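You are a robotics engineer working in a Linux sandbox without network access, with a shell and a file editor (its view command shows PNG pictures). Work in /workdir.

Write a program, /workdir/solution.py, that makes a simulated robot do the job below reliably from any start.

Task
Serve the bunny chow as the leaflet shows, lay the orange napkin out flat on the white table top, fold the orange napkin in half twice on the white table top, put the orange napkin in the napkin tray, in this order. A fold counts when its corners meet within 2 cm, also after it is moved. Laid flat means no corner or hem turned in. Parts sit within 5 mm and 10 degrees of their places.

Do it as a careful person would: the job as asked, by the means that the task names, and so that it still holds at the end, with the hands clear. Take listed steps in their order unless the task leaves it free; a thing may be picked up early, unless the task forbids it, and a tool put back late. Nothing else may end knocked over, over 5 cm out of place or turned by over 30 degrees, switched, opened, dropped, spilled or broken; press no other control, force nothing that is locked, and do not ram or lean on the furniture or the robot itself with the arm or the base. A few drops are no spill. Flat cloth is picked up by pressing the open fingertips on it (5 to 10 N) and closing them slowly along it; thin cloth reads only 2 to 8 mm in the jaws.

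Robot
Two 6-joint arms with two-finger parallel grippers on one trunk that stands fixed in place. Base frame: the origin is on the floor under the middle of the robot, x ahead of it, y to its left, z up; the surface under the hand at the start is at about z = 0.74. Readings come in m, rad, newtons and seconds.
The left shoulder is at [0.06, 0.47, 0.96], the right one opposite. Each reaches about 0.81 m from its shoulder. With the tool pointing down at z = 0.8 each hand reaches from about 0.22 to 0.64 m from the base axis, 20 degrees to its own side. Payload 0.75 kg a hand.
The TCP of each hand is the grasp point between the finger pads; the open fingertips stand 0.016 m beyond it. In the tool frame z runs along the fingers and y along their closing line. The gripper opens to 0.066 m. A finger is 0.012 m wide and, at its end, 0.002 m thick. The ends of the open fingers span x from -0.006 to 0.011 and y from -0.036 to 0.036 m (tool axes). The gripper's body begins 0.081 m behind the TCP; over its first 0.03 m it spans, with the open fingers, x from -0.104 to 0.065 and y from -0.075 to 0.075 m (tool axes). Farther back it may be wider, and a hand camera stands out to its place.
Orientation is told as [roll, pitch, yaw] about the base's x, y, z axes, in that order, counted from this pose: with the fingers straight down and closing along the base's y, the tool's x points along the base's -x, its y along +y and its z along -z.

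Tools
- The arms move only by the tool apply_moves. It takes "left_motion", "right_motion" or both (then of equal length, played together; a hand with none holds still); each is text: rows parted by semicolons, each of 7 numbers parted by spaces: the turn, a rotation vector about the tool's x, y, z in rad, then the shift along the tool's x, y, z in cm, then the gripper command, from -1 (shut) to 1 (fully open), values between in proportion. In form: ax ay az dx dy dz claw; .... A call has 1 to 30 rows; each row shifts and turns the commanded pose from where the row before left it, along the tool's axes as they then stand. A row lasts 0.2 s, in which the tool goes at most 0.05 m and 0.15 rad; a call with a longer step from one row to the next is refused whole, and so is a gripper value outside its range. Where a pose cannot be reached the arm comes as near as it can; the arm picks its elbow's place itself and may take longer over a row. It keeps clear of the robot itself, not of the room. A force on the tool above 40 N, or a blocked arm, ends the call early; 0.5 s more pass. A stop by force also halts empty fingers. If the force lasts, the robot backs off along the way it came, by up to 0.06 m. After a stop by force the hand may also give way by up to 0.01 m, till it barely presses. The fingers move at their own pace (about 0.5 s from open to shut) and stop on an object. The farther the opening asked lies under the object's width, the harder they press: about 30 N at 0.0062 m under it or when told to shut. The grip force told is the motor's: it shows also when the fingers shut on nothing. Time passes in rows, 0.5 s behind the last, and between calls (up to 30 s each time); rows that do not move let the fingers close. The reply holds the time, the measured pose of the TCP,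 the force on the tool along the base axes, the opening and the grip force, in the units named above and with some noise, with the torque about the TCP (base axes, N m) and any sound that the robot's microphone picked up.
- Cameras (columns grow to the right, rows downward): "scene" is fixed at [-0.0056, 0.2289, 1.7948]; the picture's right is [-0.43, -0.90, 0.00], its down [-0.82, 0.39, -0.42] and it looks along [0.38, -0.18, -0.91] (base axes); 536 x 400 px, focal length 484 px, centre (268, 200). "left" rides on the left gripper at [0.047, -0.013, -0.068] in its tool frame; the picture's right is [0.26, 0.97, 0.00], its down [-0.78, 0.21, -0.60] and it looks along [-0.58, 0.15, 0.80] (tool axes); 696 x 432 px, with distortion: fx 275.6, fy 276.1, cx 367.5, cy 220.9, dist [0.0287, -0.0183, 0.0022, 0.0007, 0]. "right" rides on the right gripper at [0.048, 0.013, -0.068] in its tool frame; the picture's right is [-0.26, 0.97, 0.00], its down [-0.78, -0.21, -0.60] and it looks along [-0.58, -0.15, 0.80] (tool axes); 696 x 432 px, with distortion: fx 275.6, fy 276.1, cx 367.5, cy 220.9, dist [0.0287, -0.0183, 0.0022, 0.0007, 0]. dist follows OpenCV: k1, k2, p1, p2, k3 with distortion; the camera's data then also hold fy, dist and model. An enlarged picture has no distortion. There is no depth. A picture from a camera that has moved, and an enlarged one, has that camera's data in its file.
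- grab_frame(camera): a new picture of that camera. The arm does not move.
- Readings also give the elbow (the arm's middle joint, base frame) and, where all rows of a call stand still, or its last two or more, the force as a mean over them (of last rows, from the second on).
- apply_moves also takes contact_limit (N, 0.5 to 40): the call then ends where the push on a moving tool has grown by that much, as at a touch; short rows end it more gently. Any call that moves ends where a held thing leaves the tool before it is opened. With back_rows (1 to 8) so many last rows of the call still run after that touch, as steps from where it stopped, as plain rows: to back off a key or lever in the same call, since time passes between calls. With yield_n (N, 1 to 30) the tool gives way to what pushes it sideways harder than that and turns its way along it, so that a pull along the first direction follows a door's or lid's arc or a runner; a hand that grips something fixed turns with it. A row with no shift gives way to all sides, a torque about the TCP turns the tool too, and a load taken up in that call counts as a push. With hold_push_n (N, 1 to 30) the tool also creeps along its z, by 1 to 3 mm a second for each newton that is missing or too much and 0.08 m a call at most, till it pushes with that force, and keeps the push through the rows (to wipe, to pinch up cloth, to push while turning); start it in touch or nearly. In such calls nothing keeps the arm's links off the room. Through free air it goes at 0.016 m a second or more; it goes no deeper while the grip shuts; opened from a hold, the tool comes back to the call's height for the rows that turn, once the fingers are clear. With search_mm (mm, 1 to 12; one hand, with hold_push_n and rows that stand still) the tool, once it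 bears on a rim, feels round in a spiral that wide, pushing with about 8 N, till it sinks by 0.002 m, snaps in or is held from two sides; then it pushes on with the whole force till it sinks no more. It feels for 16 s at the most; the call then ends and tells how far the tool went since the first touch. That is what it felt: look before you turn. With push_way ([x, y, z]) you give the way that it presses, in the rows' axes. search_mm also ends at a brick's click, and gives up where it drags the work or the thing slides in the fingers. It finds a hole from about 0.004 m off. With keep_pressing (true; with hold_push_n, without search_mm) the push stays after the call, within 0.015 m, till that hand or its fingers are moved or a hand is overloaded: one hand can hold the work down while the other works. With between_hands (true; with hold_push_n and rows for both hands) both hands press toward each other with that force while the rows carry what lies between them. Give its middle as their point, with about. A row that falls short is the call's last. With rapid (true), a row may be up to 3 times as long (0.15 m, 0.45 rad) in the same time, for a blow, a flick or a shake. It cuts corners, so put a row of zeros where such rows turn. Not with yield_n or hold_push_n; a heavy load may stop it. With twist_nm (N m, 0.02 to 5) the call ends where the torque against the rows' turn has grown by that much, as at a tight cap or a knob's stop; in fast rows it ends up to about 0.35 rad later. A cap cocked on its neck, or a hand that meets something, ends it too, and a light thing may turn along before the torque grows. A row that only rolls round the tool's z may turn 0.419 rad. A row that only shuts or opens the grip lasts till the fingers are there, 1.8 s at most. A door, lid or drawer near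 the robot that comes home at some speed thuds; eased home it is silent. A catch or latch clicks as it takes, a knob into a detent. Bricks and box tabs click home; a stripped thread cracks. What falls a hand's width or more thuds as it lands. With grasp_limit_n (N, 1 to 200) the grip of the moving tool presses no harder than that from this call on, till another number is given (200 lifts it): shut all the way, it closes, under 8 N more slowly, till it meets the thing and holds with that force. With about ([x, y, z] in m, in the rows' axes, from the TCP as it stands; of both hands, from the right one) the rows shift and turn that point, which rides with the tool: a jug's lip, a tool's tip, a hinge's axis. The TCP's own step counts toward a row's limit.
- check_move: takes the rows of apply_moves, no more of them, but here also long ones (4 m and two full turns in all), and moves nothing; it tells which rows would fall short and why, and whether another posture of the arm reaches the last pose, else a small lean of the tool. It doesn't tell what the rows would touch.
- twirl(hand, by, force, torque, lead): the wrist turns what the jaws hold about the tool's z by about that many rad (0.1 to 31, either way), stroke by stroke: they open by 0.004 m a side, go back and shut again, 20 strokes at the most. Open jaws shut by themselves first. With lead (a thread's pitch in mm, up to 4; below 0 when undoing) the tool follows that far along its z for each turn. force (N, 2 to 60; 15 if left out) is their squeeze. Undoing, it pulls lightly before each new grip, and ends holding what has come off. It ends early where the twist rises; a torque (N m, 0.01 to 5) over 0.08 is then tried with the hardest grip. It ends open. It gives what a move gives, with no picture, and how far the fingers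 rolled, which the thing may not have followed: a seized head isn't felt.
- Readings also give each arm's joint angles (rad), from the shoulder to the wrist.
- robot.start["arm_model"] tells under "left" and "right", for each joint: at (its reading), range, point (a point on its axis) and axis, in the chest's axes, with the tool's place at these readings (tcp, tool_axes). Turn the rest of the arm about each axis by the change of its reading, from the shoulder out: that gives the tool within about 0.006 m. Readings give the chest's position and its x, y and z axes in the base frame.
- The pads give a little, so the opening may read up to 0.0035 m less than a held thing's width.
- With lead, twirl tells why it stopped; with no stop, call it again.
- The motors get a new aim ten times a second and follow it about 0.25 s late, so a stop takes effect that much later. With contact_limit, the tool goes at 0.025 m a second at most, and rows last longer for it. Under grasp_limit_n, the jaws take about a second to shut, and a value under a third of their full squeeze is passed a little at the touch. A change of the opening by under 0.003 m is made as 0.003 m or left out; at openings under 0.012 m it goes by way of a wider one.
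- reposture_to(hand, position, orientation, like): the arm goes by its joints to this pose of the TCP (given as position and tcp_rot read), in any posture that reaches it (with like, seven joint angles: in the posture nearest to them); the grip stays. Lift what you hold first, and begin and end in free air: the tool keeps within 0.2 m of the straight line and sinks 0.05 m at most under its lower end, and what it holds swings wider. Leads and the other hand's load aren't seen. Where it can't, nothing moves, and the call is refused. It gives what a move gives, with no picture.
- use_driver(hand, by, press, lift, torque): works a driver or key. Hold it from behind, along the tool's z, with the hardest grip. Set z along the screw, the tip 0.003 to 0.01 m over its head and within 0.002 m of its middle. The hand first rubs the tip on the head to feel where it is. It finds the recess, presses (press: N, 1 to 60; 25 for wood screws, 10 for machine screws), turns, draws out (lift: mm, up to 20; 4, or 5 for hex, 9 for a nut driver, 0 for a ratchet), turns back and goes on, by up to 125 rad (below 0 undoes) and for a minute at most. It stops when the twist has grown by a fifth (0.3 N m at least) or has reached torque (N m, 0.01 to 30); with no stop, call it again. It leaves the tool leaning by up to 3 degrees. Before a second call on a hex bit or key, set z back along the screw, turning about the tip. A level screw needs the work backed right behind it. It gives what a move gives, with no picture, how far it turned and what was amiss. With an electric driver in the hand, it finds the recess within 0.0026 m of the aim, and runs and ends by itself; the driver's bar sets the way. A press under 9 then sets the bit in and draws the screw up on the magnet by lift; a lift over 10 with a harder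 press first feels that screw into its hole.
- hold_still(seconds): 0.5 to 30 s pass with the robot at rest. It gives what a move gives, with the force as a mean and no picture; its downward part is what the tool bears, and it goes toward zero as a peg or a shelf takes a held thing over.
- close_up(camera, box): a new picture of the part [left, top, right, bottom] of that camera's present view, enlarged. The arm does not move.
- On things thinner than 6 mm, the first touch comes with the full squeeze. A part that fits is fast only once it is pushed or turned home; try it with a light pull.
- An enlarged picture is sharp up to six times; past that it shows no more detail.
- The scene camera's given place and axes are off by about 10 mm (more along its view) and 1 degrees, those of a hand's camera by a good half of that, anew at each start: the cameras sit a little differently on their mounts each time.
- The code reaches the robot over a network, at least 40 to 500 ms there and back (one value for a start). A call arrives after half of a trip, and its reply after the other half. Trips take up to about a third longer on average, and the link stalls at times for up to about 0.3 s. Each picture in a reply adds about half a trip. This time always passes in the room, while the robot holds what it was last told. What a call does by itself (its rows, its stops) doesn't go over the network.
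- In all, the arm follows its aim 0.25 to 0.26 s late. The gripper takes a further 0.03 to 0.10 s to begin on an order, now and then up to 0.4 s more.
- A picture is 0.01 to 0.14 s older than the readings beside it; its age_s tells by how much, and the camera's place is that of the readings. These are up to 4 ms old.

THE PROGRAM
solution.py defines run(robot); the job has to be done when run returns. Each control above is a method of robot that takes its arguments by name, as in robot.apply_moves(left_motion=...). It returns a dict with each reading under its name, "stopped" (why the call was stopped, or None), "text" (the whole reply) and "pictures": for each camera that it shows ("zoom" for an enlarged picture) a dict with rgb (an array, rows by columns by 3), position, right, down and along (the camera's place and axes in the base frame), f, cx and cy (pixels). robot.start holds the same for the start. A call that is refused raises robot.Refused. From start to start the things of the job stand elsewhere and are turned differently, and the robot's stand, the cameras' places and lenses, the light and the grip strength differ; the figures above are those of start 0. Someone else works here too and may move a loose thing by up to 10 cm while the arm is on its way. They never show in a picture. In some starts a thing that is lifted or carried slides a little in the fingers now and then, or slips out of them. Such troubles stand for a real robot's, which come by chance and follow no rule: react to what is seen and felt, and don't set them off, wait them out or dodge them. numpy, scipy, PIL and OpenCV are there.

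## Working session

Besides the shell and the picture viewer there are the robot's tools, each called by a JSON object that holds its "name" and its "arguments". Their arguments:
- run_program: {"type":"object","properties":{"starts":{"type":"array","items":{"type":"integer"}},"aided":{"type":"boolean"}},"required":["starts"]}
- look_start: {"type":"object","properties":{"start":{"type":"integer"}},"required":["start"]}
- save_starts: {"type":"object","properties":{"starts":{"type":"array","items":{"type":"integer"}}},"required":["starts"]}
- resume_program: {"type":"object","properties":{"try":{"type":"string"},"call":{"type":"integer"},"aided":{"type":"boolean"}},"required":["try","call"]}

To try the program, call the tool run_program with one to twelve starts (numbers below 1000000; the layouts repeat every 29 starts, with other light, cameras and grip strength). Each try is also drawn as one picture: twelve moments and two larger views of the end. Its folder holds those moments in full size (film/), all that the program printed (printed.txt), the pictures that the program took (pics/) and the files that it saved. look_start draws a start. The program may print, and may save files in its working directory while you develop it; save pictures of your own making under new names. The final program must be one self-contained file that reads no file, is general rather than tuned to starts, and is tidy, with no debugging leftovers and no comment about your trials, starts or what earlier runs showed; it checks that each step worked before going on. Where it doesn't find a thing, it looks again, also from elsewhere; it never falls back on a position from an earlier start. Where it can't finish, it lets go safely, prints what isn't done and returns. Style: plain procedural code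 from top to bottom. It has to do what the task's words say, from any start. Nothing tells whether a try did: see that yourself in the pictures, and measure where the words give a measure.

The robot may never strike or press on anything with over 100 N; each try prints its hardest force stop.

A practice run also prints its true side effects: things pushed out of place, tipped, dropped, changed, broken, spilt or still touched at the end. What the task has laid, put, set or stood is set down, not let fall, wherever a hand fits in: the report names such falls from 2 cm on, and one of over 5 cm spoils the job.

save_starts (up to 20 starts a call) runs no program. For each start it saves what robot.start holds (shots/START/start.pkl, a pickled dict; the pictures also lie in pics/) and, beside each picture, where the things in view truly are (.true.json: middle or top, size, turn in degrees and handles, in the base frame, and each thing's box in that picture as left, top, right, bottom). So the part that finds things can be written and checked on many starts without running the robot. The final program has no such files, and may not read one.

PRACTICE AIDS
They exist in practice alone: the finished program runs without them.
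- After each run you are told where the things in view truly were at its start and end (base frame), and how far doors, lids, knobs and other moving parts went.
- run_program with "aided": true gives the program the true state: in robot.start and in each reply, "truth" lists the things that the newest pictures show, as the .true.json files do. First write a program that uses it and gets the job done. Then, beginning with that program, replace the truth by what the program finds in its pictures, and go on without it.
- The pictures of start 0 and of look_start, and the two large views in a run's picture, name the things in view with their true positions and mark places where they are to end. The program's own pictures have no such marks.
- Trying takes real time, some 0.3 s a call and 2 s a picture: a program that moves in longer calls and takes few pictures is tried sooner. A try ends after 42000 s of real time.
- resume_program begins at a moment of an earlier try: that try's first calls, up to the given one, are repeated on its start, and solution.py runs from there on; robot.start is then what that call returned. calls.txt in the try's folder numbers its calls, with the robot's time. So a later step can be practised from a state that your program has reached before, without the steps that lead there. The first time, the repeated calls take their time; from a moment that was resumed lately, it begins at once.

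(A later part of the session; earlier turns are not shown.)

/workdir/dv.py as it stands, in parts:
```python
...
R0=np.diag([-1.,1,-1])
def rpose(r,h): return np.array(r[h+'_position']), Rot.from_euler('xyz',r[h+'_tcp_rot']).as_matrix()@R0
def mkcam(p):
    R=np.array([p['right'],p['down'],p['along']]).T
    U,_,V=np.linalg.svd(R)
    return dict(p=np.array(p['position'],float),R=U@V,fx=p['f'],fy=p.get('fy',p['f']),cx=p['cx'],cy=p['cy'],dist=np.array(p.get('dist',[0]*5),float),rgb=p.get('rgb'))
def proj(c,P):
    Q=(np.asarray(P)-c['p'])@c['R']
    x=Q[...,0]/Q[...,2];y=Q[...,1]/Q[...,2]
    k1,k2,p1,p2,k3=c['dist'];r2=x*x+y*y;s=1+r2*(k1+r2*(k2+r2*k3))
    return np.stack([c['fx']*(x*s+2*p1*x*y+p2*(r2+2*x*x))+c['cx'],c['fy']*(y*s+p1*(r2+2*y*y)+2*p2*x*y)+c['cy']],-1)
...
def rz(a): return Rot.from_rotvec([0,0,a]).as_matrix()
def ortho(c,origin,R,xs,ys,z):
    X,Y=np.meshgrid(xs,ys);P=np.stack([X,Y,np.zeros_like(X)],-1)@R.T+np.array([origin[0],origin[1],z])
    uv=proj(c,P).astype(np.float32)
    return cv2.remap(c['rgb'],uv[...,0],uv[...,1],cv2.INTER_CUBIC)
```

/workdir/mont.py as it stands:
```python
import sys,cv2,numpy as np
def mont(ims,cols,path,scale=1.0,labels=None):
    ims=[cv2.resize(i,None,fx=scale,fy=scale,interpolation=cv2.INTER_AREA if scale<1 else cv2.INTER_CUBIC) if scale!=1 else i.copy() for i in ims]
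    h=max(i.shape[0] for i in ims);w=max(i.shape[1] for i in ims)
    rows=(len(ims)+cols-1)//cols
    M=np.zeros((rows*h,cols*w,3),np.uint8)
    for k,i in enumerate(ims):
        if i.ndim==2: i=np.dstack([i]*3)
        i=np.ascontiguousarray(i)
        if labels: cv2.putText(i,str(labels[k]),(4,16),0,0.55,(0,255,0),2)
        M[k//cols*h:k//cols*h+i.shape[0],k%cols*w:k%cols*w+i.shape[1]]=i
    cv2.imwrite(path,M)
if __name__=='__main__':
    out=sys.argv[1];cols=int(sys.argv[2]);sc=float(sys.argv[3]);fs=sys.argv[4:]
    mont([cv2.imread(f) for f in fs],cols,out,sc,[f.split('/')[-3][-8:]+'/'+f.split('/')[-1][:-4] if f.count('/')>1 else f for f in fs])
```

View /workdir/v/a.png

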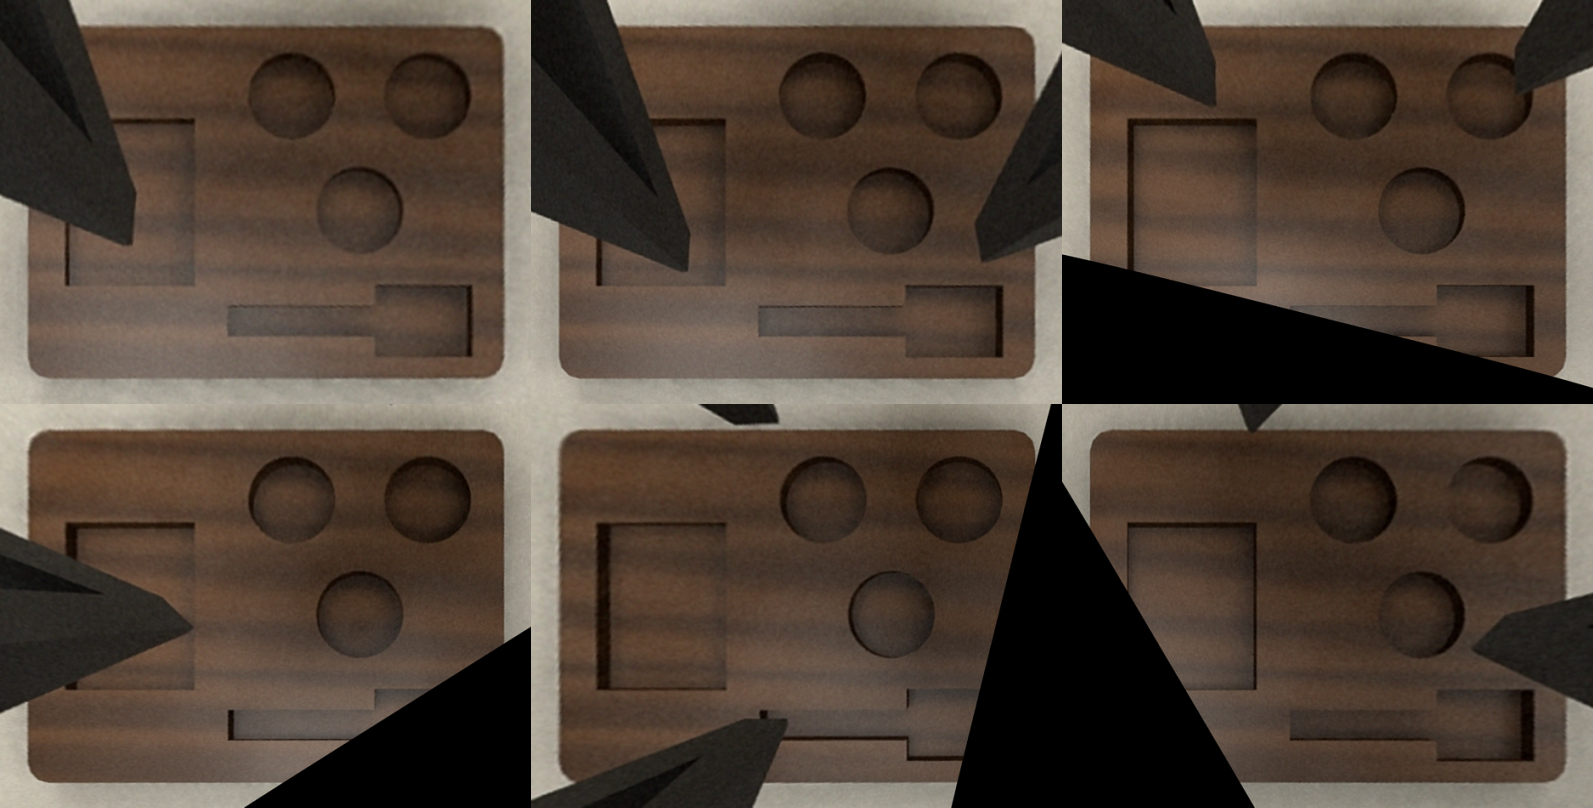

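```bash
cd /workdir; cat >> dv.py <<'E'
L1=np.hypot(.3,.06);A1=np.arctan2(.06,.3);L2=.3;L3=.2
SH={'left':np.array([.06,.47,.96]),'right':np.array([.06,-.47,.96])}
def rx(a): return Rot.from_rotvec([a,0,0]).as_matrix()
def ry(a): return Rot.from_rotvec([0,a,0]).as_matrix()
RT=np.array([[0,0,1],[0,1,0],[-1,0,0.]])
def fk(h,q,full=False):
    A=rz(q[0]);e=SH[h]+A@ry(q[1]+A1)@[0,0,L1];F=A@ry(q[1]+q[2]-np.pi/2);w=e+F@[L2,0,0]
    G=F@rx(q[3]);H=G@ry(q[4]);T=H@rx(q[5])@RT
    p=w+T[:,2]*L3
    if full: return p,T,np.array([SH[h],SH[h],e,w,w,w]),np.array([[0,0,1],A[:,1],A[:,1],F[:,0],G[:,1],H[:,0]])
    return p,T
def ik(h,p,R):
    w=p-R[:,2]*L3-SH[h];d=np.linalg.norm(w)
    if d>L1+L2: return None
    q0=np.arctan2(w[1],w[0]);r=np.hypot(w[0],w[1])
    a=np.arctan2(r,w[2])-np.arccos((L1*L1+d*d-L2*L2)/(2*L1*d))
    pitch=np.arctan2(L1*np.cos(a)-w[2],r-L1*np.sin(a))
    M=(rz(q0)@ry(pitch)).T@R@RT.T
    return np.array([q0,a-A1,pitch-a+A1+np.pi/2,np.arctan2(M[1,0],-M[2,0]),np.arccos(M[0,0]),np.arctan2(M[0,1],M[0,2])])
def rq(r,h):
    q=np.delete(np.array(r[h+'_joint angles']),2)
    return q*([-1,1,1,-1,1,-1] if h=='left' else 1)
E
cat > t2.py <<'E'
from dv import *
st,log=pickle.load(open('runs/004_start4/log.pkl','rb'))
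def ori(yaw,pitch=0,roll=0): return Rot.from_euler('xyz',[roll,pitch,yaw]).as_matrix()@R0
for h in ('left','right'):
    p,R=rpose(st,h);print(h,ik(h,p,R)-rq(st,h),fk(h,rq(st,h))[0]-p)
L=[(-.04,0,.95,0,0,0),(-.04,0,.95,0,0.35,0),(-.04,0,.87,0,0.35,0),(0,0,.87,0,0.,0),(0,0,.81,0,0.,0),(0,-.03,.87,0.8,0.,0),(0,-.03,.87,1.57,0.,0),(0,0,.87,2.3,0.,0),(0,0,.87,1.57,0.,0),(0,0,.87,0,0,0),(0,.03,.87,-0.8,0.,0),(0,.03,.87,-1.5,0.,0),(0,0,.87,0,0,0),(0.1,0,.92,0,0.4,0)]
qp=rq(st,'right')
for (h,m,r),(dx,dy,z,a,b,c) in zip(log,L):
    p,R=rpose(m,h);qm=ik(h,p,R);qc=ik(h,np.array([.306+dx,-.225+dy,z]),ori(a,b,c))
    print(np.round((qm-rq(m,h))*1e3,1),'dq',np.round(qc-qp,2),'err',np.round((qc-qm)*1e3,1));qp=qc
cams=pickle.load(open('cams4.pkl','rb'))
idx=[i for i in range(24) if i not in(13,14)]
def model(x,h,m,c0,use):
    p,R=rpose(m,h);q=ik(h,p,R)
    _,_,pt,ax=fk(h,q,True)
    tq=np.array([np.cross(pt[2]-pt[j],[0,0,-1])@ax[j]*(j<2)*1.0+np.cross((pt[3]+pt[2])/2-pt[j],[0,0,-1])@ax[j]*(j<3)*1+np.cross((pt[3]+p)/2-pt[j],[0,0,-1])@ax[j]*1.0 for j in range(6)])
    p1,R1=fk(h,q+x[:6]*use[0]+x[18:24]*tq*use[3])
    dR=Rot.from_rotvec(x[9:12]*use[2]).as_matrix()
    p1=SH[h]+dR@(p1-SH[h])+x[6:9]*use[1];R1=dR@R1
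    cp=R.T@(c0['p']-p)+x[12:15];cR=Rot.from_rotvec(x[15:18]).as_matrix()@R.T@c0['R']
    return p1+R1@cp,R1@cR,p1-p,Rot.from_matrix(R1@R.T).as_rotvec()
for use in [(1,0,0,0),(1,1,0,0),(1,1,1,0),(1,1,0,1),(1,1,1,1)]:
    def f(x):
        o=[]
        for i in idx:
            h,m,r=log[i];c0=mkcam(r['pictures'][h]);c=cams[i][1]
            cp,cR,_,_=model(x,h,m,c0,use)
            o+=[(cp-c['p'])*1e3,Rot.from_matrix(cR@c['R'].T).as_rotvec()*150]
        return np.r_[np.concatenate(o),x*3]
    s=least_squares(f,np.zeros(24));x=s.x
    print(use,np.sqrt((s.fun[:-24].reshape(-1,6)**2).mean(0)));print(' q',np.degrees(x[:6]),'base',x[6:9]*1e3,np.degrees(x[9:12]),'\n cam',x[12:15]*1e3,np.degrees(x[15:18]),'sag',x[18:])
E
python3 t2.py
```

```text
left [ 0.0002 -0.0003  0.0014  0.      0.0007 -0.0017] [ 0.0002 -0.0004  0.0003]
right [ 0.0011 -0.0018  0.0012 -0.0007  0.0008 -0.0001] [ 0.0006  0.     -0.0004]
[ 0.3 -3.1  1.8 -1.8 -0.3  1.7] dq [ 0.33 -0.18  0.44 -0.   -0.27  0.33] err [  2.4 -18.9  12.3   3.8  -2.1   3. ]
[ 0.3 -0.2 -0.8 -0.3  0.6  1.4] dq [-0.14  0.16 -0.16  0.23  0.26 -0.2 ] err [-2.8  9.5 -6.8 10.3  8.4 -4.5]
[-0.  -0.8  1.5 -0.3 -1.5 -1.1] dq [ 0.    0.13  0.12  0.02 -0.25 -0.06] err [-2.5 12.   1.6  8.4  4.1 -4.6]
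[ 0.3 -3.6  2.6 -2.   0.4  2.3] dq [ 0.05 -0.08  0.07 -0.25 -0.27  0.18] err [  1.  -10.9   4.9  -0.   -3.9  -5.9]
[ 0.6 -3.1  3.4 -0.2 -1.1  0.3] dq [ 0.    0.14  0.05  0.   -0.19  0.  ] err [ 0.8 15.8 -0.   5.2 -2.4 -8. ]
[-0.1 -1.7  2.1 -0.5 -0.1  0.3] dq [-0.07 -0.19  0.02  0.    0.17 -0.87] err [-2.7 -9.2  4.6  5.5 -0.1 -5. ]
[-0.2 -0.9  1.5  0.2  0.5  1. ] dq [ 0.    0.    0.    0.    0.   -0.77] err [ -0.6 -10.    5.3   6.8  -2.8 -14.7]
[-1.8 -1.6  0.5  3.3 -0.3 -2.8] dq [ 0.07  0.06 -0.08  0.    0.02 -0.66] err [ 8.2  7.2 -4.1  1.7  3.8  1.2]
[ 0.7 -2.6  1.5  0.6  1.1  1.3] dq [ 0.    0.    0.    0.   -0.    0.73] err [ 2.7  4.1 -1.   4.4  0.4  1.1]
[ 0.3 -2.2  0.9  0.6  1.3 -1.1] dq [0.   0.   0.   0.   0.   1.57] err [ 1.   3.8 -0.4  4.4  0.2  0.5]
[-0.4 -3.1  2.7 -0.6  0.2  1.7] dq [ 0.06  0.06 -0.09  0.    0.03  0.86] err [ 1.4 10.3 -7.7  5.6  6.1  0.3]
[-0.2 -2.2  0.8 -0.1  1.1  0.7] dq [0.  0.  0.  0.  0.  0.7] err [ 1.2  4.4 -1.8  5.1  0.2  1.3]
[ 0.2 -1.1  1.4 -1.5 -0.8  3.2] dq [-0.06 -0.06  0.09  0.   -0.03 -1.56] err [ -0.8 -16.4   9.1   3.5  -2.7  -4.9]
[ 0.5 -1.1  0.6  0.5  0.   1.1] dq [-0.26  0.37 -0.71  0.2   0.69 -0.28] err [-3.4  8.  -8.6  4.   6.4 -2.8]
(1, 0, 0, 0) [0.5405 0.4596 0.4147 0.2142 0.2561 0.1479]
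 q [ 0.8802  0.7552 -0.6628 -2.5232  0.491   4.6732] base [0. 0. 0.] [0. 0. 0.] 
 cam [ 7.1938 -5.0551 -2.3581] [-0.2692 -0.6218 -3.4963] sag [0. 0. 0. 0. 0. 0.]
(1, 1, 0, 0) [0.4526 0.3709 0.1382 0.2144 0.2317 0.157 ]
 q [ 0.7654  0.0974 -0.0551 -2.5645  0.567   1.933 ] base [ 1.7345  3.125  -2.7816] [ 0. -0. -0.] 
 cam [ 6.9779 -2.8443 -3.7664] [-0.286  -0.6265 -0.8475] sag [0. 0. 0. 0. 0. 0.]
(1, 1, 1, 0) [0.4532 0.3691 0.1356 0.2194 0.2288 0.1534]
 q [ 0.3879  0.1746 -0.0482 -2.5316  0.5568  1.5752] base [ 1.8212  3.0575 -2.7726] [ 0.0374 -0.0797  0.3878] 
 cam [ 6.9203 -2.5009 -3.7732] [-0.2846 -0.617  -0.4981] sag [0. 0. 0. 0. 0. 0.]
(1, 1, 0, 1) [0.4544 0.3658 0.1425 0.205  0.2131 0.1444]
 q [ 0.7614  0.0876 -0.088  -2.5647  0.5518  1.5512] base [ 1.7136  3.1269 -3.1854] [ 0. -0.  0.] 
 cam [ 6.9073 -2.485  -4.2078] [-0.2806 -0.6241 -0.4645] sag [-0.      0.0003  0.0019 -0.0561 -0.0385  0.    ]
(1, 1, 1, 1) [0.4552 0.3651 0.142  0.2062 0.2124 0.1427]
 q [ 0.3825  0.0707 -0.0829 -2.5459  0.5534  1.392 ] base [ 1.752   3.0959 -3.1904] [-0.0252 -0.0005  0.3826] 
 cam [ 6.8802 -2.3353 -4.2057] [-0.2825 -0.6241 -0.313 ] sag [-0.      0.0003  0.0017 -0.0549 -0.0386  0.    ]
```

```bash
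cd /workdir; cat > t3.py <<'E'
from dv import *
ims=[]
for i in range(29):
    s=pickle.load(open(f'shots/{i}/start.pkl','rb'))
    T={}
    for c in ['scene','left','right']:
        for t in json.load(open(f'shots/{i}/pics/000_{c}.true.json'))['things']: T[t['name']]=t
    n=T['orange napkin'];c=mkcam(s['pictures']['left'])
    o=np.array(n['centre'])
    im=ortho(c,o,rz(-np.pi/2),np.arange(-.17,.17,.0013),np.arange(.17,-.17,-.0013),.75)[...,::-1].copy()
    for k,p in enumerate(n['own_corners']):
        d=np.array(p)-o;cv2.putText(im,str(k),(int((.17-d[1])/.0013)-4,int((.17-d[0])/.0013)+4),0,.5,(255,0,0),2)
    ims.append(im)
    C=np.array(n['own_corners'])
    print(i,n['lies_open'],n['top_z'],np.round(C[:,2],3),np.round([np.linalg.norm(C[a]-C[b]) for a,b in[(0,1),(1,2),(2,3),(3,0),(0,2),(1,3)]],2))
mont(ims,6,'v/a.png',1,list(range(29)))
E
python3 t3.py
```

```text
0 0.28 0.805 [0.741 0.749 0.741 0.743] [0.08 0.12 0.21 0.1  0.16 0.17]
1 0.38 0.794 [0.74  0.76  0.741 0.741] [0.1  0.1  0.25 0.15 0.16 0.23]
2 0.27 0.818 [0.741 0.762 0.741 0.744] [0.1  0.09 0.2  0.1  0.16 0.18]
3 0.3 0.801 [0.741 0.746 0.743 0.741] [0.09 0.09 0.21 0.11 0.15 0.19]
4 0.36 0.8 [0.74  0.761 0.742 0.741] [0.1  0.1  0.24 0.13 0.17 0.21]
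5 0.29 0.809 [0.74  0.754 0.741 0.743] [0.07 0.13 0.21 0.09 0.17 0.16]
6 0.29 0.805 [0.74  0.746 0.741 0.741] [0.1  0.07 0.21 0.1  0.17 0.16]
7 0.33 0.801 [0.741 0.74  0.741 0.741] [0.1  0.08 0.23 0.14 0.14 0.23]
8 0.27 0.807 [0.74  0.758 0.741 0.742] [0.07 0.12 0.2  0.1  0.16 0.16]
9 0.33 0.799 [0.741 0.757 0.741 0.741] [0.13 0.04 0.22 0.12 0.16 0.21]
10 0.3 0.791 [0.741 0.755 0.741 0.74 ] [0.07 0.1  0.2  0.1  0.14 0.16]
11 0.28 0.808 [0.741 0.744 0.741 0.744] [0.12 0.05 0.22 0.1  0.17 0.18]
12 0.3 0.81 [0.74  0.756 0.741 0.744] [0.07 0.1  0.22 0.13 0.14 0.19]
13 0.35 0.8 [0.74  0.755 0.741 0.743] [0.07 0.15 0.23 0.14 0.18 0.2 ]
14 0.31 0.798 [0.74  0.757 0.741 0.741] [0.09 0.08 0.22 0.13 0.13 0.21]
15 0.32 0.803 [0.74  0.757 0.741 0.741] [0.09 0.12 0.23 0.12 0.16 0.2 ]
16 0.38 0.794 [0.741 0.758 0.741 0.741] [0.07 0.12 0.22 0.14 0.16 0.19]
17 0.28 0.804 [0.741 0.752 0.741 0.741] [0.12 0.03 0.21 0.11 0.15 0.18]
18 0.28 0.806 [0.741 0.753 0.744 0.741] [0.08 0.08 0.22 0.11 0.14 0.18]
19 0.29 0.806 [0.74  0.756 0.741 0.742] [0.06 0.13 0.22 0.12 0.16 0.17]
20 0.31 0.807 [0.74  0.769 0.754 0.742] [0.09 0.12 0.2  0.11 0.16 0.18]
21 0.37 0.798 [0.741 0.758 0.741 0.741] [0.06 0.12 0.24 0.14 0.16 0.19]
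22 0.31 0.802 [0.74  0.746 0.746 0.741] [0.07 0.12 0.21 0.1  0.17 0.16]
23 0.27 0.803 [0.741 0.748 0.741 0.744] [0.12 0.05 0.22 0.1  0.16 0.18]
24 0.32 0.812 [0.74  0.743 0.741 0.741] [0.1  0.08 0.24 0.13 0.15 0.22]
25 0.26 0.812 [0.74  0.751 0.741 0.741] [0.06 0.12 0.2  0.09 0.16 0.15]
26 0.31 0.808 [0.741 0.766 0.742 0.748] [0.06 0.14 0.22 0.11 0.16 0.16]
27 0.3 0.804 [0.74  0.767 0.741 0.741] [0.08 0.14 0.21 0.11 0.16 0.18]
28 0.3 0.804 [0.74  0.749 0.741 0.741] [0.08 0.1  0.2  0.11 0.15 0.18]
```

View /workdir/v/a.png

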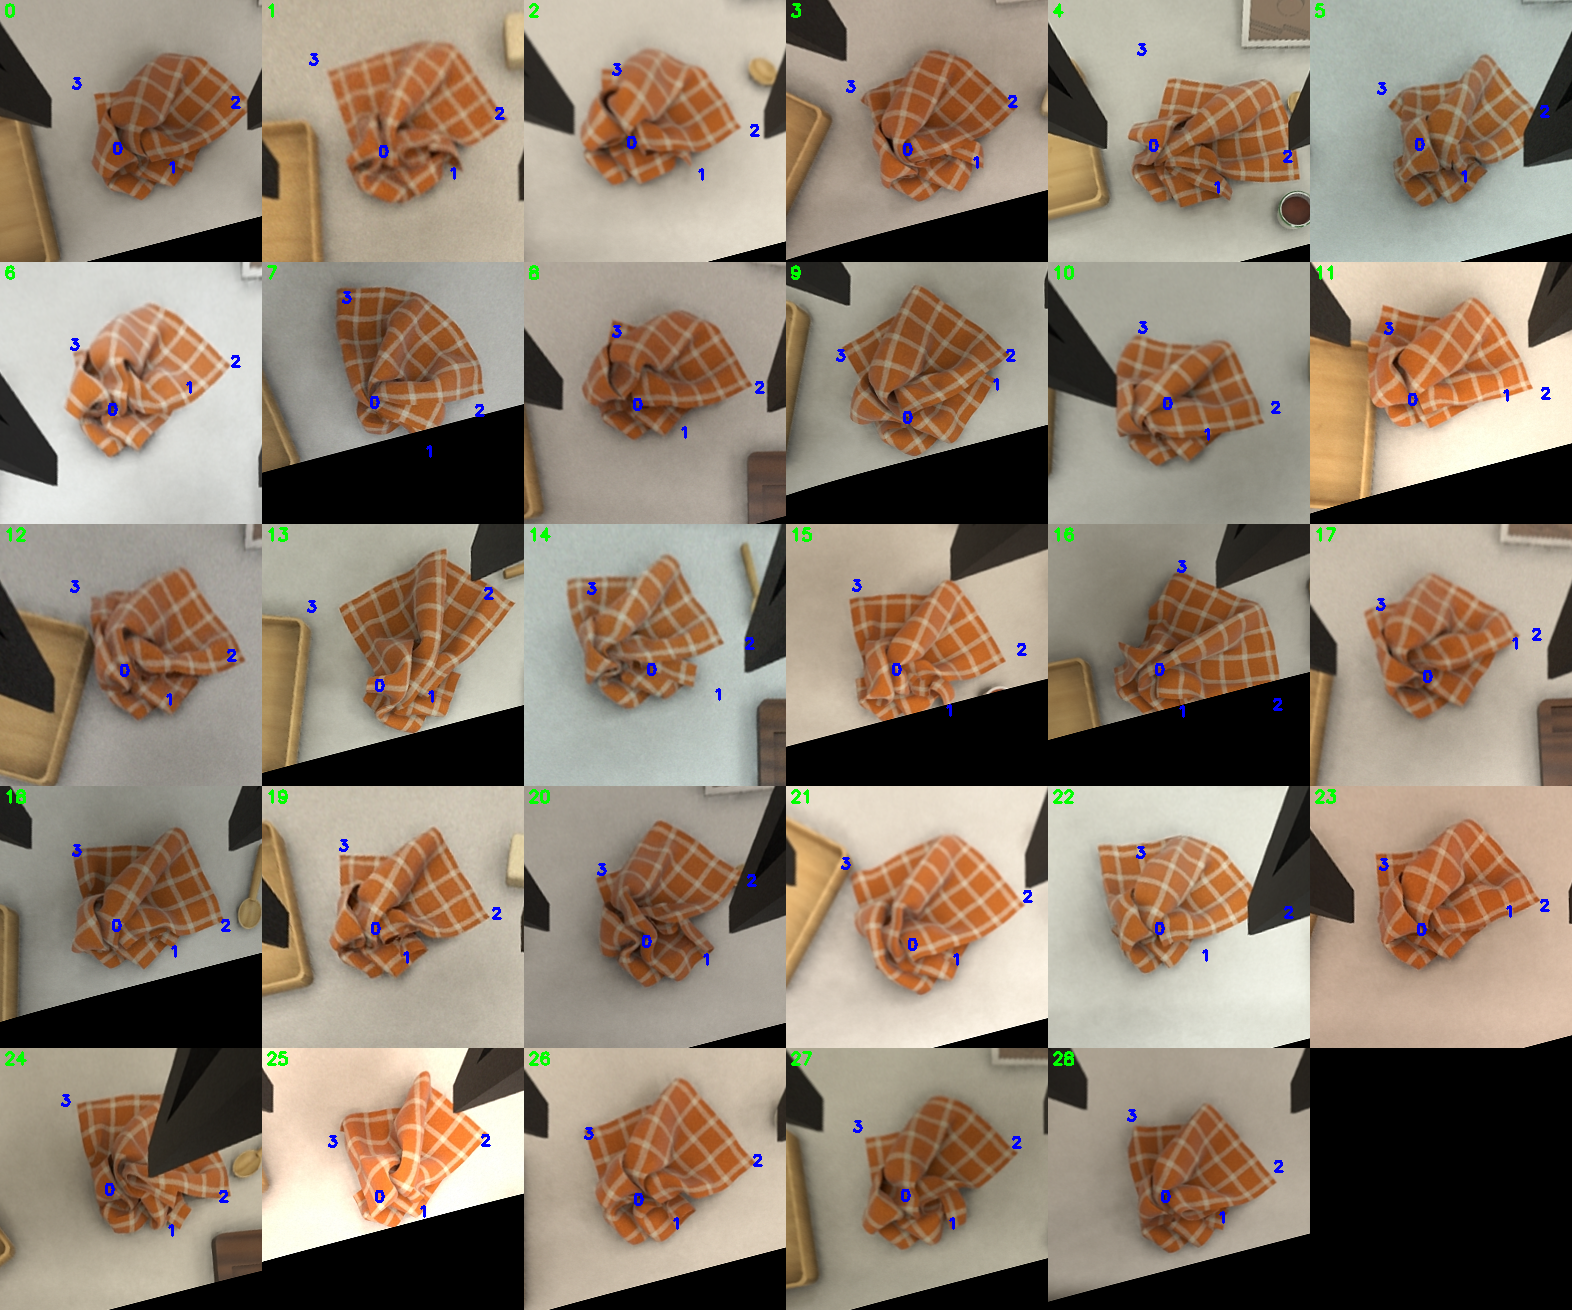

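```bash
cd /workdir; cat > xl.py <<'E'
# experiment helpers
from dv import *
import time
S={}
def ori(yaw,pitch=0,roll=0): return Rot.from_euler('xyz',[roll,pitch,yaw]).as_matrix()@R0
def init(robot):
    S['robot']=robot;S['r']=robot.start;S['log']=[];S['n']=0
    S['cmd']={h:rpose(robot.start,h) for h in('left','right')}
    S['g']={h:(1 if robot.start[h+'_finger_gap']>.06 else -1 if robot.start[h+'_finger_gap']<.012 else robot.start[h+'_finger_gap']/.033-1) for h in('left','right')}
def truth(name):
    return [t for t in S['r']['truth'] if t['name']==name][0]
def play(paths,**kw):
    n=max(len(v) for v in paths.values())
    for i in range(0,n,30):
        a={}
        for h,P in paths.items():
            p,R=S['cmd'][h];rows=[]
            for k in range(i,min(n,i+30)):
                p1,R1,g=P[min(k,len(P)-1)]
                rows.append(' '.join(f'{v:.5f}' for v in[*Rot.from_matrix(R.T@R1).as_rotvec(),*(R.T@(p1-p)*100),g]));p,R=p1,R1
            a[h+'_motion']=';'.join(rows);S['cmd'][h]=(p,R);S['g'][h]=g
        r=S['r']=S['robot'].apply_moves(**a,**kw)
        if r['stopped'] or 'hold_push_n' in kw:
            print('  stopped:',r['stopped'])
            for h in paths: S['cmd'][h]=rpose(r,h)
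            break
    for h in paths:
        if np.linalg.norm(S['cmd'][h][0]-rpose(r,h)[0])>.015: print('  OFF',h,S['cmd'][h][0],rpose(r,h)[0],r['text'][-300:]);S['cmd'][h]=rpose(r,h)
    return r
def seg(a,b,g,n):
    w=Rot.from_matrix(a[1].T@b[1]).as_rotvec()
    return [(a[0]+(b[0]-a[0])*k/n,a[1]@Rot.from_rotvec(w*k/n).as_matrix(),g) for k in range(1,n+1)]
def go(step=.03,**kw):
    T={h:kw.pop(h) for h in('left','right') if h in kw};n=1;B={}
    for h,t in T.items():
        a=S['cmd'][h];p=a[0] if t[0] is None else np.array(t[0],float);R=a[1] if len(t)<2 or t[1] is None else t[1]
        B[h]=(p,R,t[2] if len(t)>2 else S['g'][h])
        n=max(n,int(np.ceil(max(np.linalg.norm(p-a[0])/step,np.linalg.norm(Rot.from_matrix(a[1].T@R).as_rotvec())/.14)-1e-6)))
    return play({h:seg(S['cmd'][h],B[h],B[h][2],n) for h in T},**kw)
def st(h,tag=''):
    r=S['r'];print(tag,h,r['time'],r[h+'_position'],r[h+'_wrist_force'],r[h+'_finger_gap'],r[h+'_grasp_force'])
def nap(tag=''):
    n=truth('orange napkin');C=np.array(n['own_corners'])
    print(tag,'nap',n['own_corners'],n['lies_open'],n['top_z'],np.round([np.linalg.norm(C[a]-C[(a+1)%4]) for a in range(4)],3));return C
def shot(c,box=None,name=None):
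    r=S['robot'].grab_frame(camera=c) if box is None else S['robot'].close_up(camera=c,box=box)
    p=r['pictures'][c if box is None else 'zoom'];S['n']+=1
    cv2.imwrite(f"x{S['n']:02d}_{name or c}.png",p['rgb'][...,::-1]);S['log'].append((c,S['r'],r));return mkcam(p)
def zoom(P,rad=.25,name=None):
    c=S.setdefault('scene',None) or mkcam(S['robot'].grab_frame(camera='scene')['pictures']['scene']);S['scene']=c
    u,v=proj(c,P);s=rad*c['fx']/np.linalg.norm(c['p']-P)
    return shot('scene',[int(max(0,u-s*1.34)),int(max(0,v-s)),int(min(536,u+s*1.34)),int(min(400,v+s))],name)
def pinch(h,p,R,op=0.,force=7,n=8):
    p=np.array(p,float)
    go(**{h:([p[0],p[1],.80],R,op)})
    go(**{h:([p[0],p[1],.768],R,op)},step=.015)
    a=S['cmd'][h]
    play({h:[(*a,op)]*6},hold_push_n=force);st(h,'touch')
    a=S['cmd'][h]
    play({h:[(*a,op+(-1-op)*k/n) for k in range(1,n+1)]+[(*a,-1)]*2},hold_push_n=force);st(h,'pinched')
E
cat > solution.py <<'E'
import sys; sys.path.insert(0,'/workdir')
from xl import *
def run(robot):
    init(robot);C=nap()
    t=time.time()
    go(right=([.33,-.2,1.0],ori(1.3,-.5)))
    cen=np.array(truth('orange napkin')['centre'])
    d=cen-C[2];d[2]=0;d/=np.linalg.norm(d)
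    p=C[2]+d*.025
    pinch('left',p,ori(0))
    print(S['r']['text']);shot('left');nap();print(time.time()-t)
    for z in (.82,.9,1.0,1.1,1.16):
        go(left=([p[0]-.05,p[1]+.05,z],));st('left');nap();zoom(np.array([p[0],p[1]+.05,.9]));print(time.time()-t)
    shot('right');shot('left')
E
```

```text
(no output)
```

{"name": "run_program", "arguments": {"starts": [7], "aided": true}}

```text
start 7: the program ran to its end; ended at 28 s after 19 calls; force stops 0; side effects: none; picture: runs/005_start7/film.png
truly, at the start (base frame, m): serving board middle [0.313, -0.077, 0.748], turned -88.0 degrees; curry-filled loaf middle [0.487, -0.305, 0.77], turned 133.0 degrees; bread plug middle [0.468, -0.171, 0.752], turned 114.0 degrees; sambal spoon middle [0.52, 0.07, 0.746], turned -166.0 degrees; carrot sambal dish middle [0.25, -0.242, 0.756], turned 104.0 degrees; chutney dish middle [0.539, -0.024, 0.756], turned 35.0 degrees; raita dish middle [0.341, -0.259, 0.756], turned -174.0 degrees; orange napkin middle [0.385, 0.293, 0.76], its own corners [[0.371, 0.318, 0.741], [0.307, 0.247, 0.74], [0.361, 0.182, 0.741], [0.507, 0.354, 0.741]], 33% lying open; white table top top [0.506, 0.14, 0.74], turned -90.0 degrees; tray top [0.343, 0.558, 0.745], turned -71.0 degrees; leaflet middle [0.715, -0.024, 0.873], turned -91.0 degrees; napkin tray middle [0.343, 0.558, 0.754], turned -71.0 degrees
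truly, at the end (base frame, m): serving board middle [0.313, -0.077, 0.748], turned -88.0 degrees; curry-filled loaf middle [0.487, -0.305, 0.77], turned 133.0 degrees; bread plug middle [0.468, -0.171, 0.752], turned 114.0 degrees; sambal spoon middle [0.52, 0.07, 0.746], turned -166.0 degrees; chutney dish middle [0.539, -0.024, 0.756], turned 35.0 degrees; raita dish middle [0.341, -0.259, 0.756], turned -174.0 degrees; orange napkin middle [0.381, 0.294, 0.758], its own corners [[0.368, 0.317, 0.741], [0.286, 0.262, 0.741], [0.362, 0.18, 0.743], [0.508, 0.354, 0.741]], 34% lying open; white table top top [0.506, 0.14, 0.74], turned -90.0 degrees; tray top [0.343, 0.558, 0.745], turned -71.0 degrees
 nap [[0.371, 0.318, 0.741], [0.307, 0.247, 0.74], [0.361, 0.182, 0.741], [0.507, 0.354, 0.741]] 0.33 0.801 [0.096 0.085 0.226 0.141]
  stopped: None
touch left 9.3 [0.3712, 0.2044, 0.7583] [-3.0, 2.5, 12.6] 0.0326 0.0
  stopped: None
pinched left 14.1 [0.3711, 0.2026, 0.7577] [0.1, -0.4, 11.6] 0.0 22.2
time: 14.1
left_position: [0.3711, 0.2026, 0.7577]
left_tcp_rot: [-0.012, -0.016, -0.002]
left_wrist_force: [0.1, -0.4, 11.6]
left_mean force: [-1.78, 0.71, 10.35]
left_torque: [0.15, 0.14, -0.03]
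left_finger_gap: 0.0
left_grasp_force: 22.2
left_joint angles: [0.71, 0.557, 0.0, 1.868, -0.002, 0.698, 0.709]
left_elbow: [0.218, 0.334, 1.183]
right_position: [0.3308, -0.1988, 0.998]
right_tcp_rot: [0.007, -0.501, 1.295]
right_wrist_force: [4.5, 3.9, -0.3]
right_mean force: [5.06, 4.13, -0.43]
right_torque: [-0.03, -0.12, 0.0]
right_finger_gap: 0.0659
right_grasp_force: 0.1
right_joint angles: [0.628, -0.136, 0.0, 2.018, 0.398, 0.899, -0.864]
right_elbow: [0.0751, -0.4589, 1.265]
left joints allow a turn about the tool's z of: [3.665, -2.269]
chest position: [-0.0003, -0.0001, 0.9599]
chest axes: [[1.0, 0.0, 0.0001], [0.0, 1.0, 0.0001], [-0.0001, -0.0001, 1.0]]
 nap [[0.37, 0.318, 0.741], [0.305, 0.234, 0.741], [0.365, 0.19, 0.74], [0.507, 0.354, 0.741]] 0.33 0.804 [0.106 0.074 0.217 0.142]
16.710999011993408
 left 16.5 [0.3139, 0.2569, 0.8115] [5.6, -4.7, -6.1] 0.0 21.5
 nap [[0.368, 0.317, 0.741], [0.286, 0.262, 0.741], [0.362, 0.18, 0.743], [0.508, 0.354, 0.741]] 0.34 0.802 [0.099 0.112 0.227 0.145]
21.60628056526184
 left 19.1 [0.3129, 0.2592, 0.888] [-0.7, -1.5, -5.5] 0.0 22.3
 nap [[0.368, 0.317, 0.741], [0.286, 0.262, 0.741], [0.362, 0.18, 0.743], [0.508, 0.354, 0.741]] 0.34 0.802 [0.099 0.112 0.227 0.145]
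23.018959999084473
 left 21.5 [0.3167, 0.2575, 0.9876] [1.1, -1.1, -6.0] 0.0 21.9
 nap [[0.368, 0.317, 0.741], [0.286, 0.262, 0.741], [0.362, 0.18, 0.743], [0.508, 0.354, 0.741]] 0.34 0.802 [0.099 0.112 0.227 0.145]
24.52112054824829
 left 23.8 [0.3191, 0.2558, 1.089] [-0.8, 0.7, -4.3] 0.0 22.1
 nap [[0.368, 0.317, 0.741], [0.286, 0.262, 0.741], [0.362, 0.18, 0.743], [0.508, 0.354, 0.741]] 0.34 0.802 [0.099 0.112 0.227 0.145]
25.95340657234192
 left 25.7 [0.3171, 0.2556, 1.1533] [-5.6, 6.1, -6.6] 0.0 22.5
 nap [[0.368, 0.317, 0.741], [0.286, 0.262, 0.741], [0.362, 0.18, 0.743], [0.508, 0.354, 0.741]] 0.34 0.802 [0.099 0.112 0.227 0.145]
27.191010236740112
```

```bash
cd /workdir; python3 mont.py v/a.png 2 1 runs/005_start7/x0[1238]*.png
```

```text
(no output)
```

View /workdir/v/a.png

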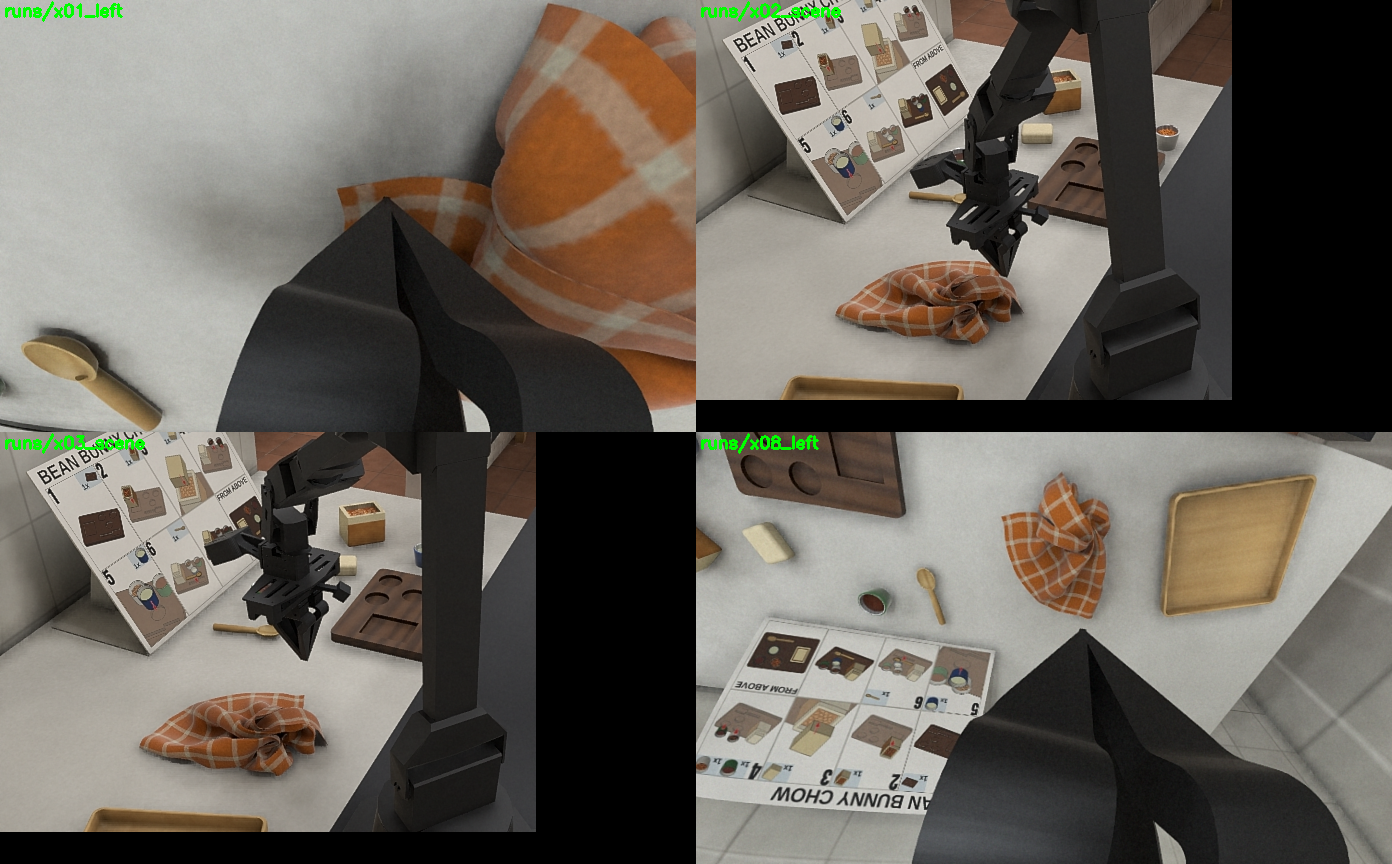

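```bash
cd /workdir; cat > solution.py <<'E'
import sys; sys.path.insert(0,'/workdir')
from xl import *
def run(robot):
    init(robot)
    go(left=([.3,.35,1.0],ori(0)))
    T={t['name']:t for t in robot.start['truth']}
    def wrap(a,m): return (a+m/2)%m-m/2
    for name,zs,off in [('curry-filled loaf',(.87,.825),np.pi/2),('bread plug',(.83,.785),np.pi/2),('sambal spoon',(.83,.78),0),('carrot sambal dish',(.84,.795),0),('raita dish',(.84,.795),0),('chutney dish',(.84,.795),0)]:
        t=T[name];c=t['centre'];y=wrap(np.radians(t['yaw'])+off-.3,np.pi)+.3 if 'dish' not in name else .3
        go(right=([c[0],c[1],.87],ori(y)))
        for z in zs:
            go(right=([c[0],c[1],z],ori(y)));shot('right')
        go(right=([c[0],c[1],.87],ori(y)))
        d=rz(y)@[.05,0,0]
        go(right=([c[0]-d[0],c[1]-d[1],.85],ori(y)));shot('right',[250,100,450,224])
    go(right=([.45,-.35,.85],ori(0)))
    shot('right',[240,170,340,232]);shot('right',[430,120,530,182])
    pickle.dump((robot.start,S['log']),open('log.pkl','wb'))
E
```

```text
(no output)
```

{"name": "run_program", "arguments": {"starts": [8], "aided": true}}

```text
start 8: the program ran to its end; ended at 48 s after 52 calls; force stops 0; side effects: none; picture: runs/006_start8/film.png
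truly, at the start (base frame, m): serving board middle [0.293, -0.067, 0.748], turned -87.0 degrees; curry-filled loaf middle [0.48, -0.174, 0.77], turned 85.0 degrees; bread plug middle [0.311, -0.301, 0.752], turned -95.0 degrees; sambal spoon middle [0.503, -0.043, 0.746], turned 108.0 degrees; carrot sambal dish middle [0.516, -0.353, 0.756], turned -104.0 degrees; chutney dish middle [0.562, -0.154, 0.756], turned 70.0 degrees; raita dish middle [0.31, -0.38, 0.756], turned 47.0 degrees; orange napkin middle [0.455, 0.181, 0.76], its own corners [[0.439, 0.205, 0.74], [0.402, 0.144, 0.758], [0.46, 0.046, 0.741], [0.534, 0.232, 0.742]], 27% lying open; white table top top [0.506, 0.04, 0.74], turned -90.0 degrees; tray top [0.357, 0.433, 0.745], turned -79.0 degrees; leaflet middle [0.707, -0.158, 0.873], turned -91.0 degrees; napkin tray middle [0.357, 0.433, 0.754], turned -79.0 degrees
truly, at the end (base frame, m): serving board middle [0.293, -0.067, 0.748], turned -87.0 degrees; curry-filled loaf middle [0.48, -0.174, 0.77], turned 85.0 degrees; bread plug middle [0.311, -0.301, 0.752], turned -95.0 degrees; sambal spoon middle [0.503, -0.043, 0.746], turned 108.0 degrees; carrot sambal dish middle [0.516, -0.353, 0.756], turned -104.0 degrees; chutney dish middle [0.562, -0.154, 0.756], turned 70.0 degrees; raita dish middle [0.31, -0.38, 0.756], turned 47.0 degrees; orange napkin middle [0.455, 0.181, 0.76], its own corners [[0.439, 0.205, 0.74], [0.402, 0.144, 0.758], [0.46, 0.046, 0.741], [0.534, 0.232, 0.742]], 27% lying open; white table top top [0.506, 0.04, 0.74], turned -90.0 degrees; tray top [0.357, 0.433, 0.745], turned -79.0 degrees; napkin tray middle [0.357, 0.433, 0.754], turned -79.0 degrees; leaflet middle [0.707, -0.158, 0.873], turned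 -91.0 degrees
 [ 0.4767 -0.1747  0.855 ] 066
right_grasp_force: 0.0
right_joint angles: [0.616, 0.677, 0.0, 1.239, 0.002, 1.255, 0.696]
right_elbow: [0.251, -0.3349, 1.1559]
right joints allow a turn about the tool's z of: [2.269, -3.665]
chest position: [0.0, -0.0001, 0.9601]
chest axes: [[1.0, 0.0, 0.0], [0.0, 1.0, 0.0], [0.0, 0.0, 1.0]]
  OFF right [ 0.311 -0.301  0.83 ] [ 0.3168 -0.2959  0.8431] 066
right_grasp_force: 0.0
right_joint angles: [0.593, 0.094, 0.0, 2.253, 0.003, 0.749, 0.681]
right_elbow: [0.1329, -0.421, 1.2533]
right joints allow a turn about the tool's z of: [2.269, -3.665]
chest position: [0.0, -0.0001, 0.9601]
chest axes: [[1.0, 0.0, 0.0], [0.0, 1.0, 0.0], [0.0, 0.0, 1.0]]
  OFF right [ 0.503 -0.043  0.87 ] [ 0.4911 -0.0584  0.862 ]  reach, approached as far as the arm can: row 12 (row 12: joint 2 at its end (1 is at the shoulder); short by 0.019 m and 0.052 rad)
right joints allow a turn about the tool's z of: [1.047, -4.887]
chest position: [0.0, -0.0001, 0.9601]
chest axes: [[1.0, 0.0, 0.0], [0.0, 1.0, 0.0], [0.0, 0.0, 1.0]]
  OFF right [ 0.503 -0.043  0.83 ] [ 0.4907 -0.0584  0.859 ] 0221]
right hand out of reach, approached as far as the arm can: row 1 (row 1: the arm is stretched; short by 0.015 m and 0.017 rad)
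right joints allow a turn about the tool's z of: [1.047, -4.887]
chest position: [0.0, -0.0001, 0.9601]
chest axes: [[1.0, 0.0, 0.0], [0.0, 1.0, 0.0], [0.0, 0.0, 1.0]]
  OFF right [ 0.503 -0.043  0.78 ] [ 0.4921 -0.0562  0.837 ] t of reach, approached as far as the arm can: row 1 (row 1: joint 2 at its end (1 is at the shoulder); short by 0.007 m and 0.0 rad)
right joints allow a turn about the tool's z of: [1.047, -4.887]
chest position: [0.0, -0.0001, 0.9601]
chest axes: [[1.0, 0.0, 0.0], [0.0, 1.0, 0.0], [0.0, 0.0, 1.0]]
  OFF right [ 0.503 -0.043  0.87 ] [ 0.4911 -0.0564  0.8307] of reach, approached as far as the arm can: row 1 (row 1: joint 2 at its end (1 is at the shoulder); short by 0.017 m and 0.017 rad)
right joints allow a turn about the tool's z of: [1.047, -4.887]
chest position: [0.0, -0.0001, 0.9601]
chest axes: [[1.0, 0.0, 0.0], [0.0, 1.0, 0.0], [0.0, 0.0, 1.0]]
  OFF right [0.4875 0.0046 0.85  ] [ 0.4905 -0.0553  0.8306] of reach, approached as far as the arm can: row 1 (row 1: joint 2 at its end (1 is at the shoulder); short by 0.018 m and 0.017 rad)
right joints allow a turn about the tool's z of: [1.047, -5.061]
chest position: [0.0, -0.0001, 0.9601]
chest axes: [[1.0, 0.0, 0.0], [0.0, 1.0, 0.0], [0.0, 0.0, 1.0]]
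```

```bash
cd /workdir; python3 mont.py v/a.png 4 0.58 runs/006_start8/x*.png; cut -c1-200 runs/006_start8/printed.txt | grep -E 'OFF|stopped'
```

```text
  OFF right [ 0.48  -0.174  0.87 ] [ 0.4767 -0.1747  0.855 ] 066
  OFF right [ 0.311 -0.301  0.83 ] [ 0.3168 -0.2959  0.8431] 066
  OFF right [ 0.503 -0.043  0.87 ] [ 0.4911 -0.0584  0.862 ]  reach, approached as far as the arm can: row 12 (row 12: joint 2 at its end (1 is at the shoulder); short by 0.019 m and 0.052 rad)
  OFF right [ 0.503 -0.043  0.83 ] [ 0.4907 -0.0584  0.859 ] 0221]
  OFF right [ 0.503 -0.043  0.78 ] [ 0.4921 -0.0562  0.837 ] t of reach, approached as far as the arm can: row 1 (row 1: joint 2 at its end (1 is at the shoulder); short by 0.007 m and 0.0 rad)
  OFF right [ 0.503 -0.043  0.87 ] [ 0.4911 -0.0564  0.8307] of reach, approached as far as the arm can: row 1 (row 1: joint 2 at its end (1 is at the shoulder); short by 0.017 m and 0.017 rad)
  OFF right [0.4875 0.0046 0.85  ] [ 0.4905 -0.0553  0.8306] of reach, approached as far as the arm can: row 1 (row 1: joint 2 at its end (1 is at the shoulder); short by 0.018 m and 0.017 rad)
```

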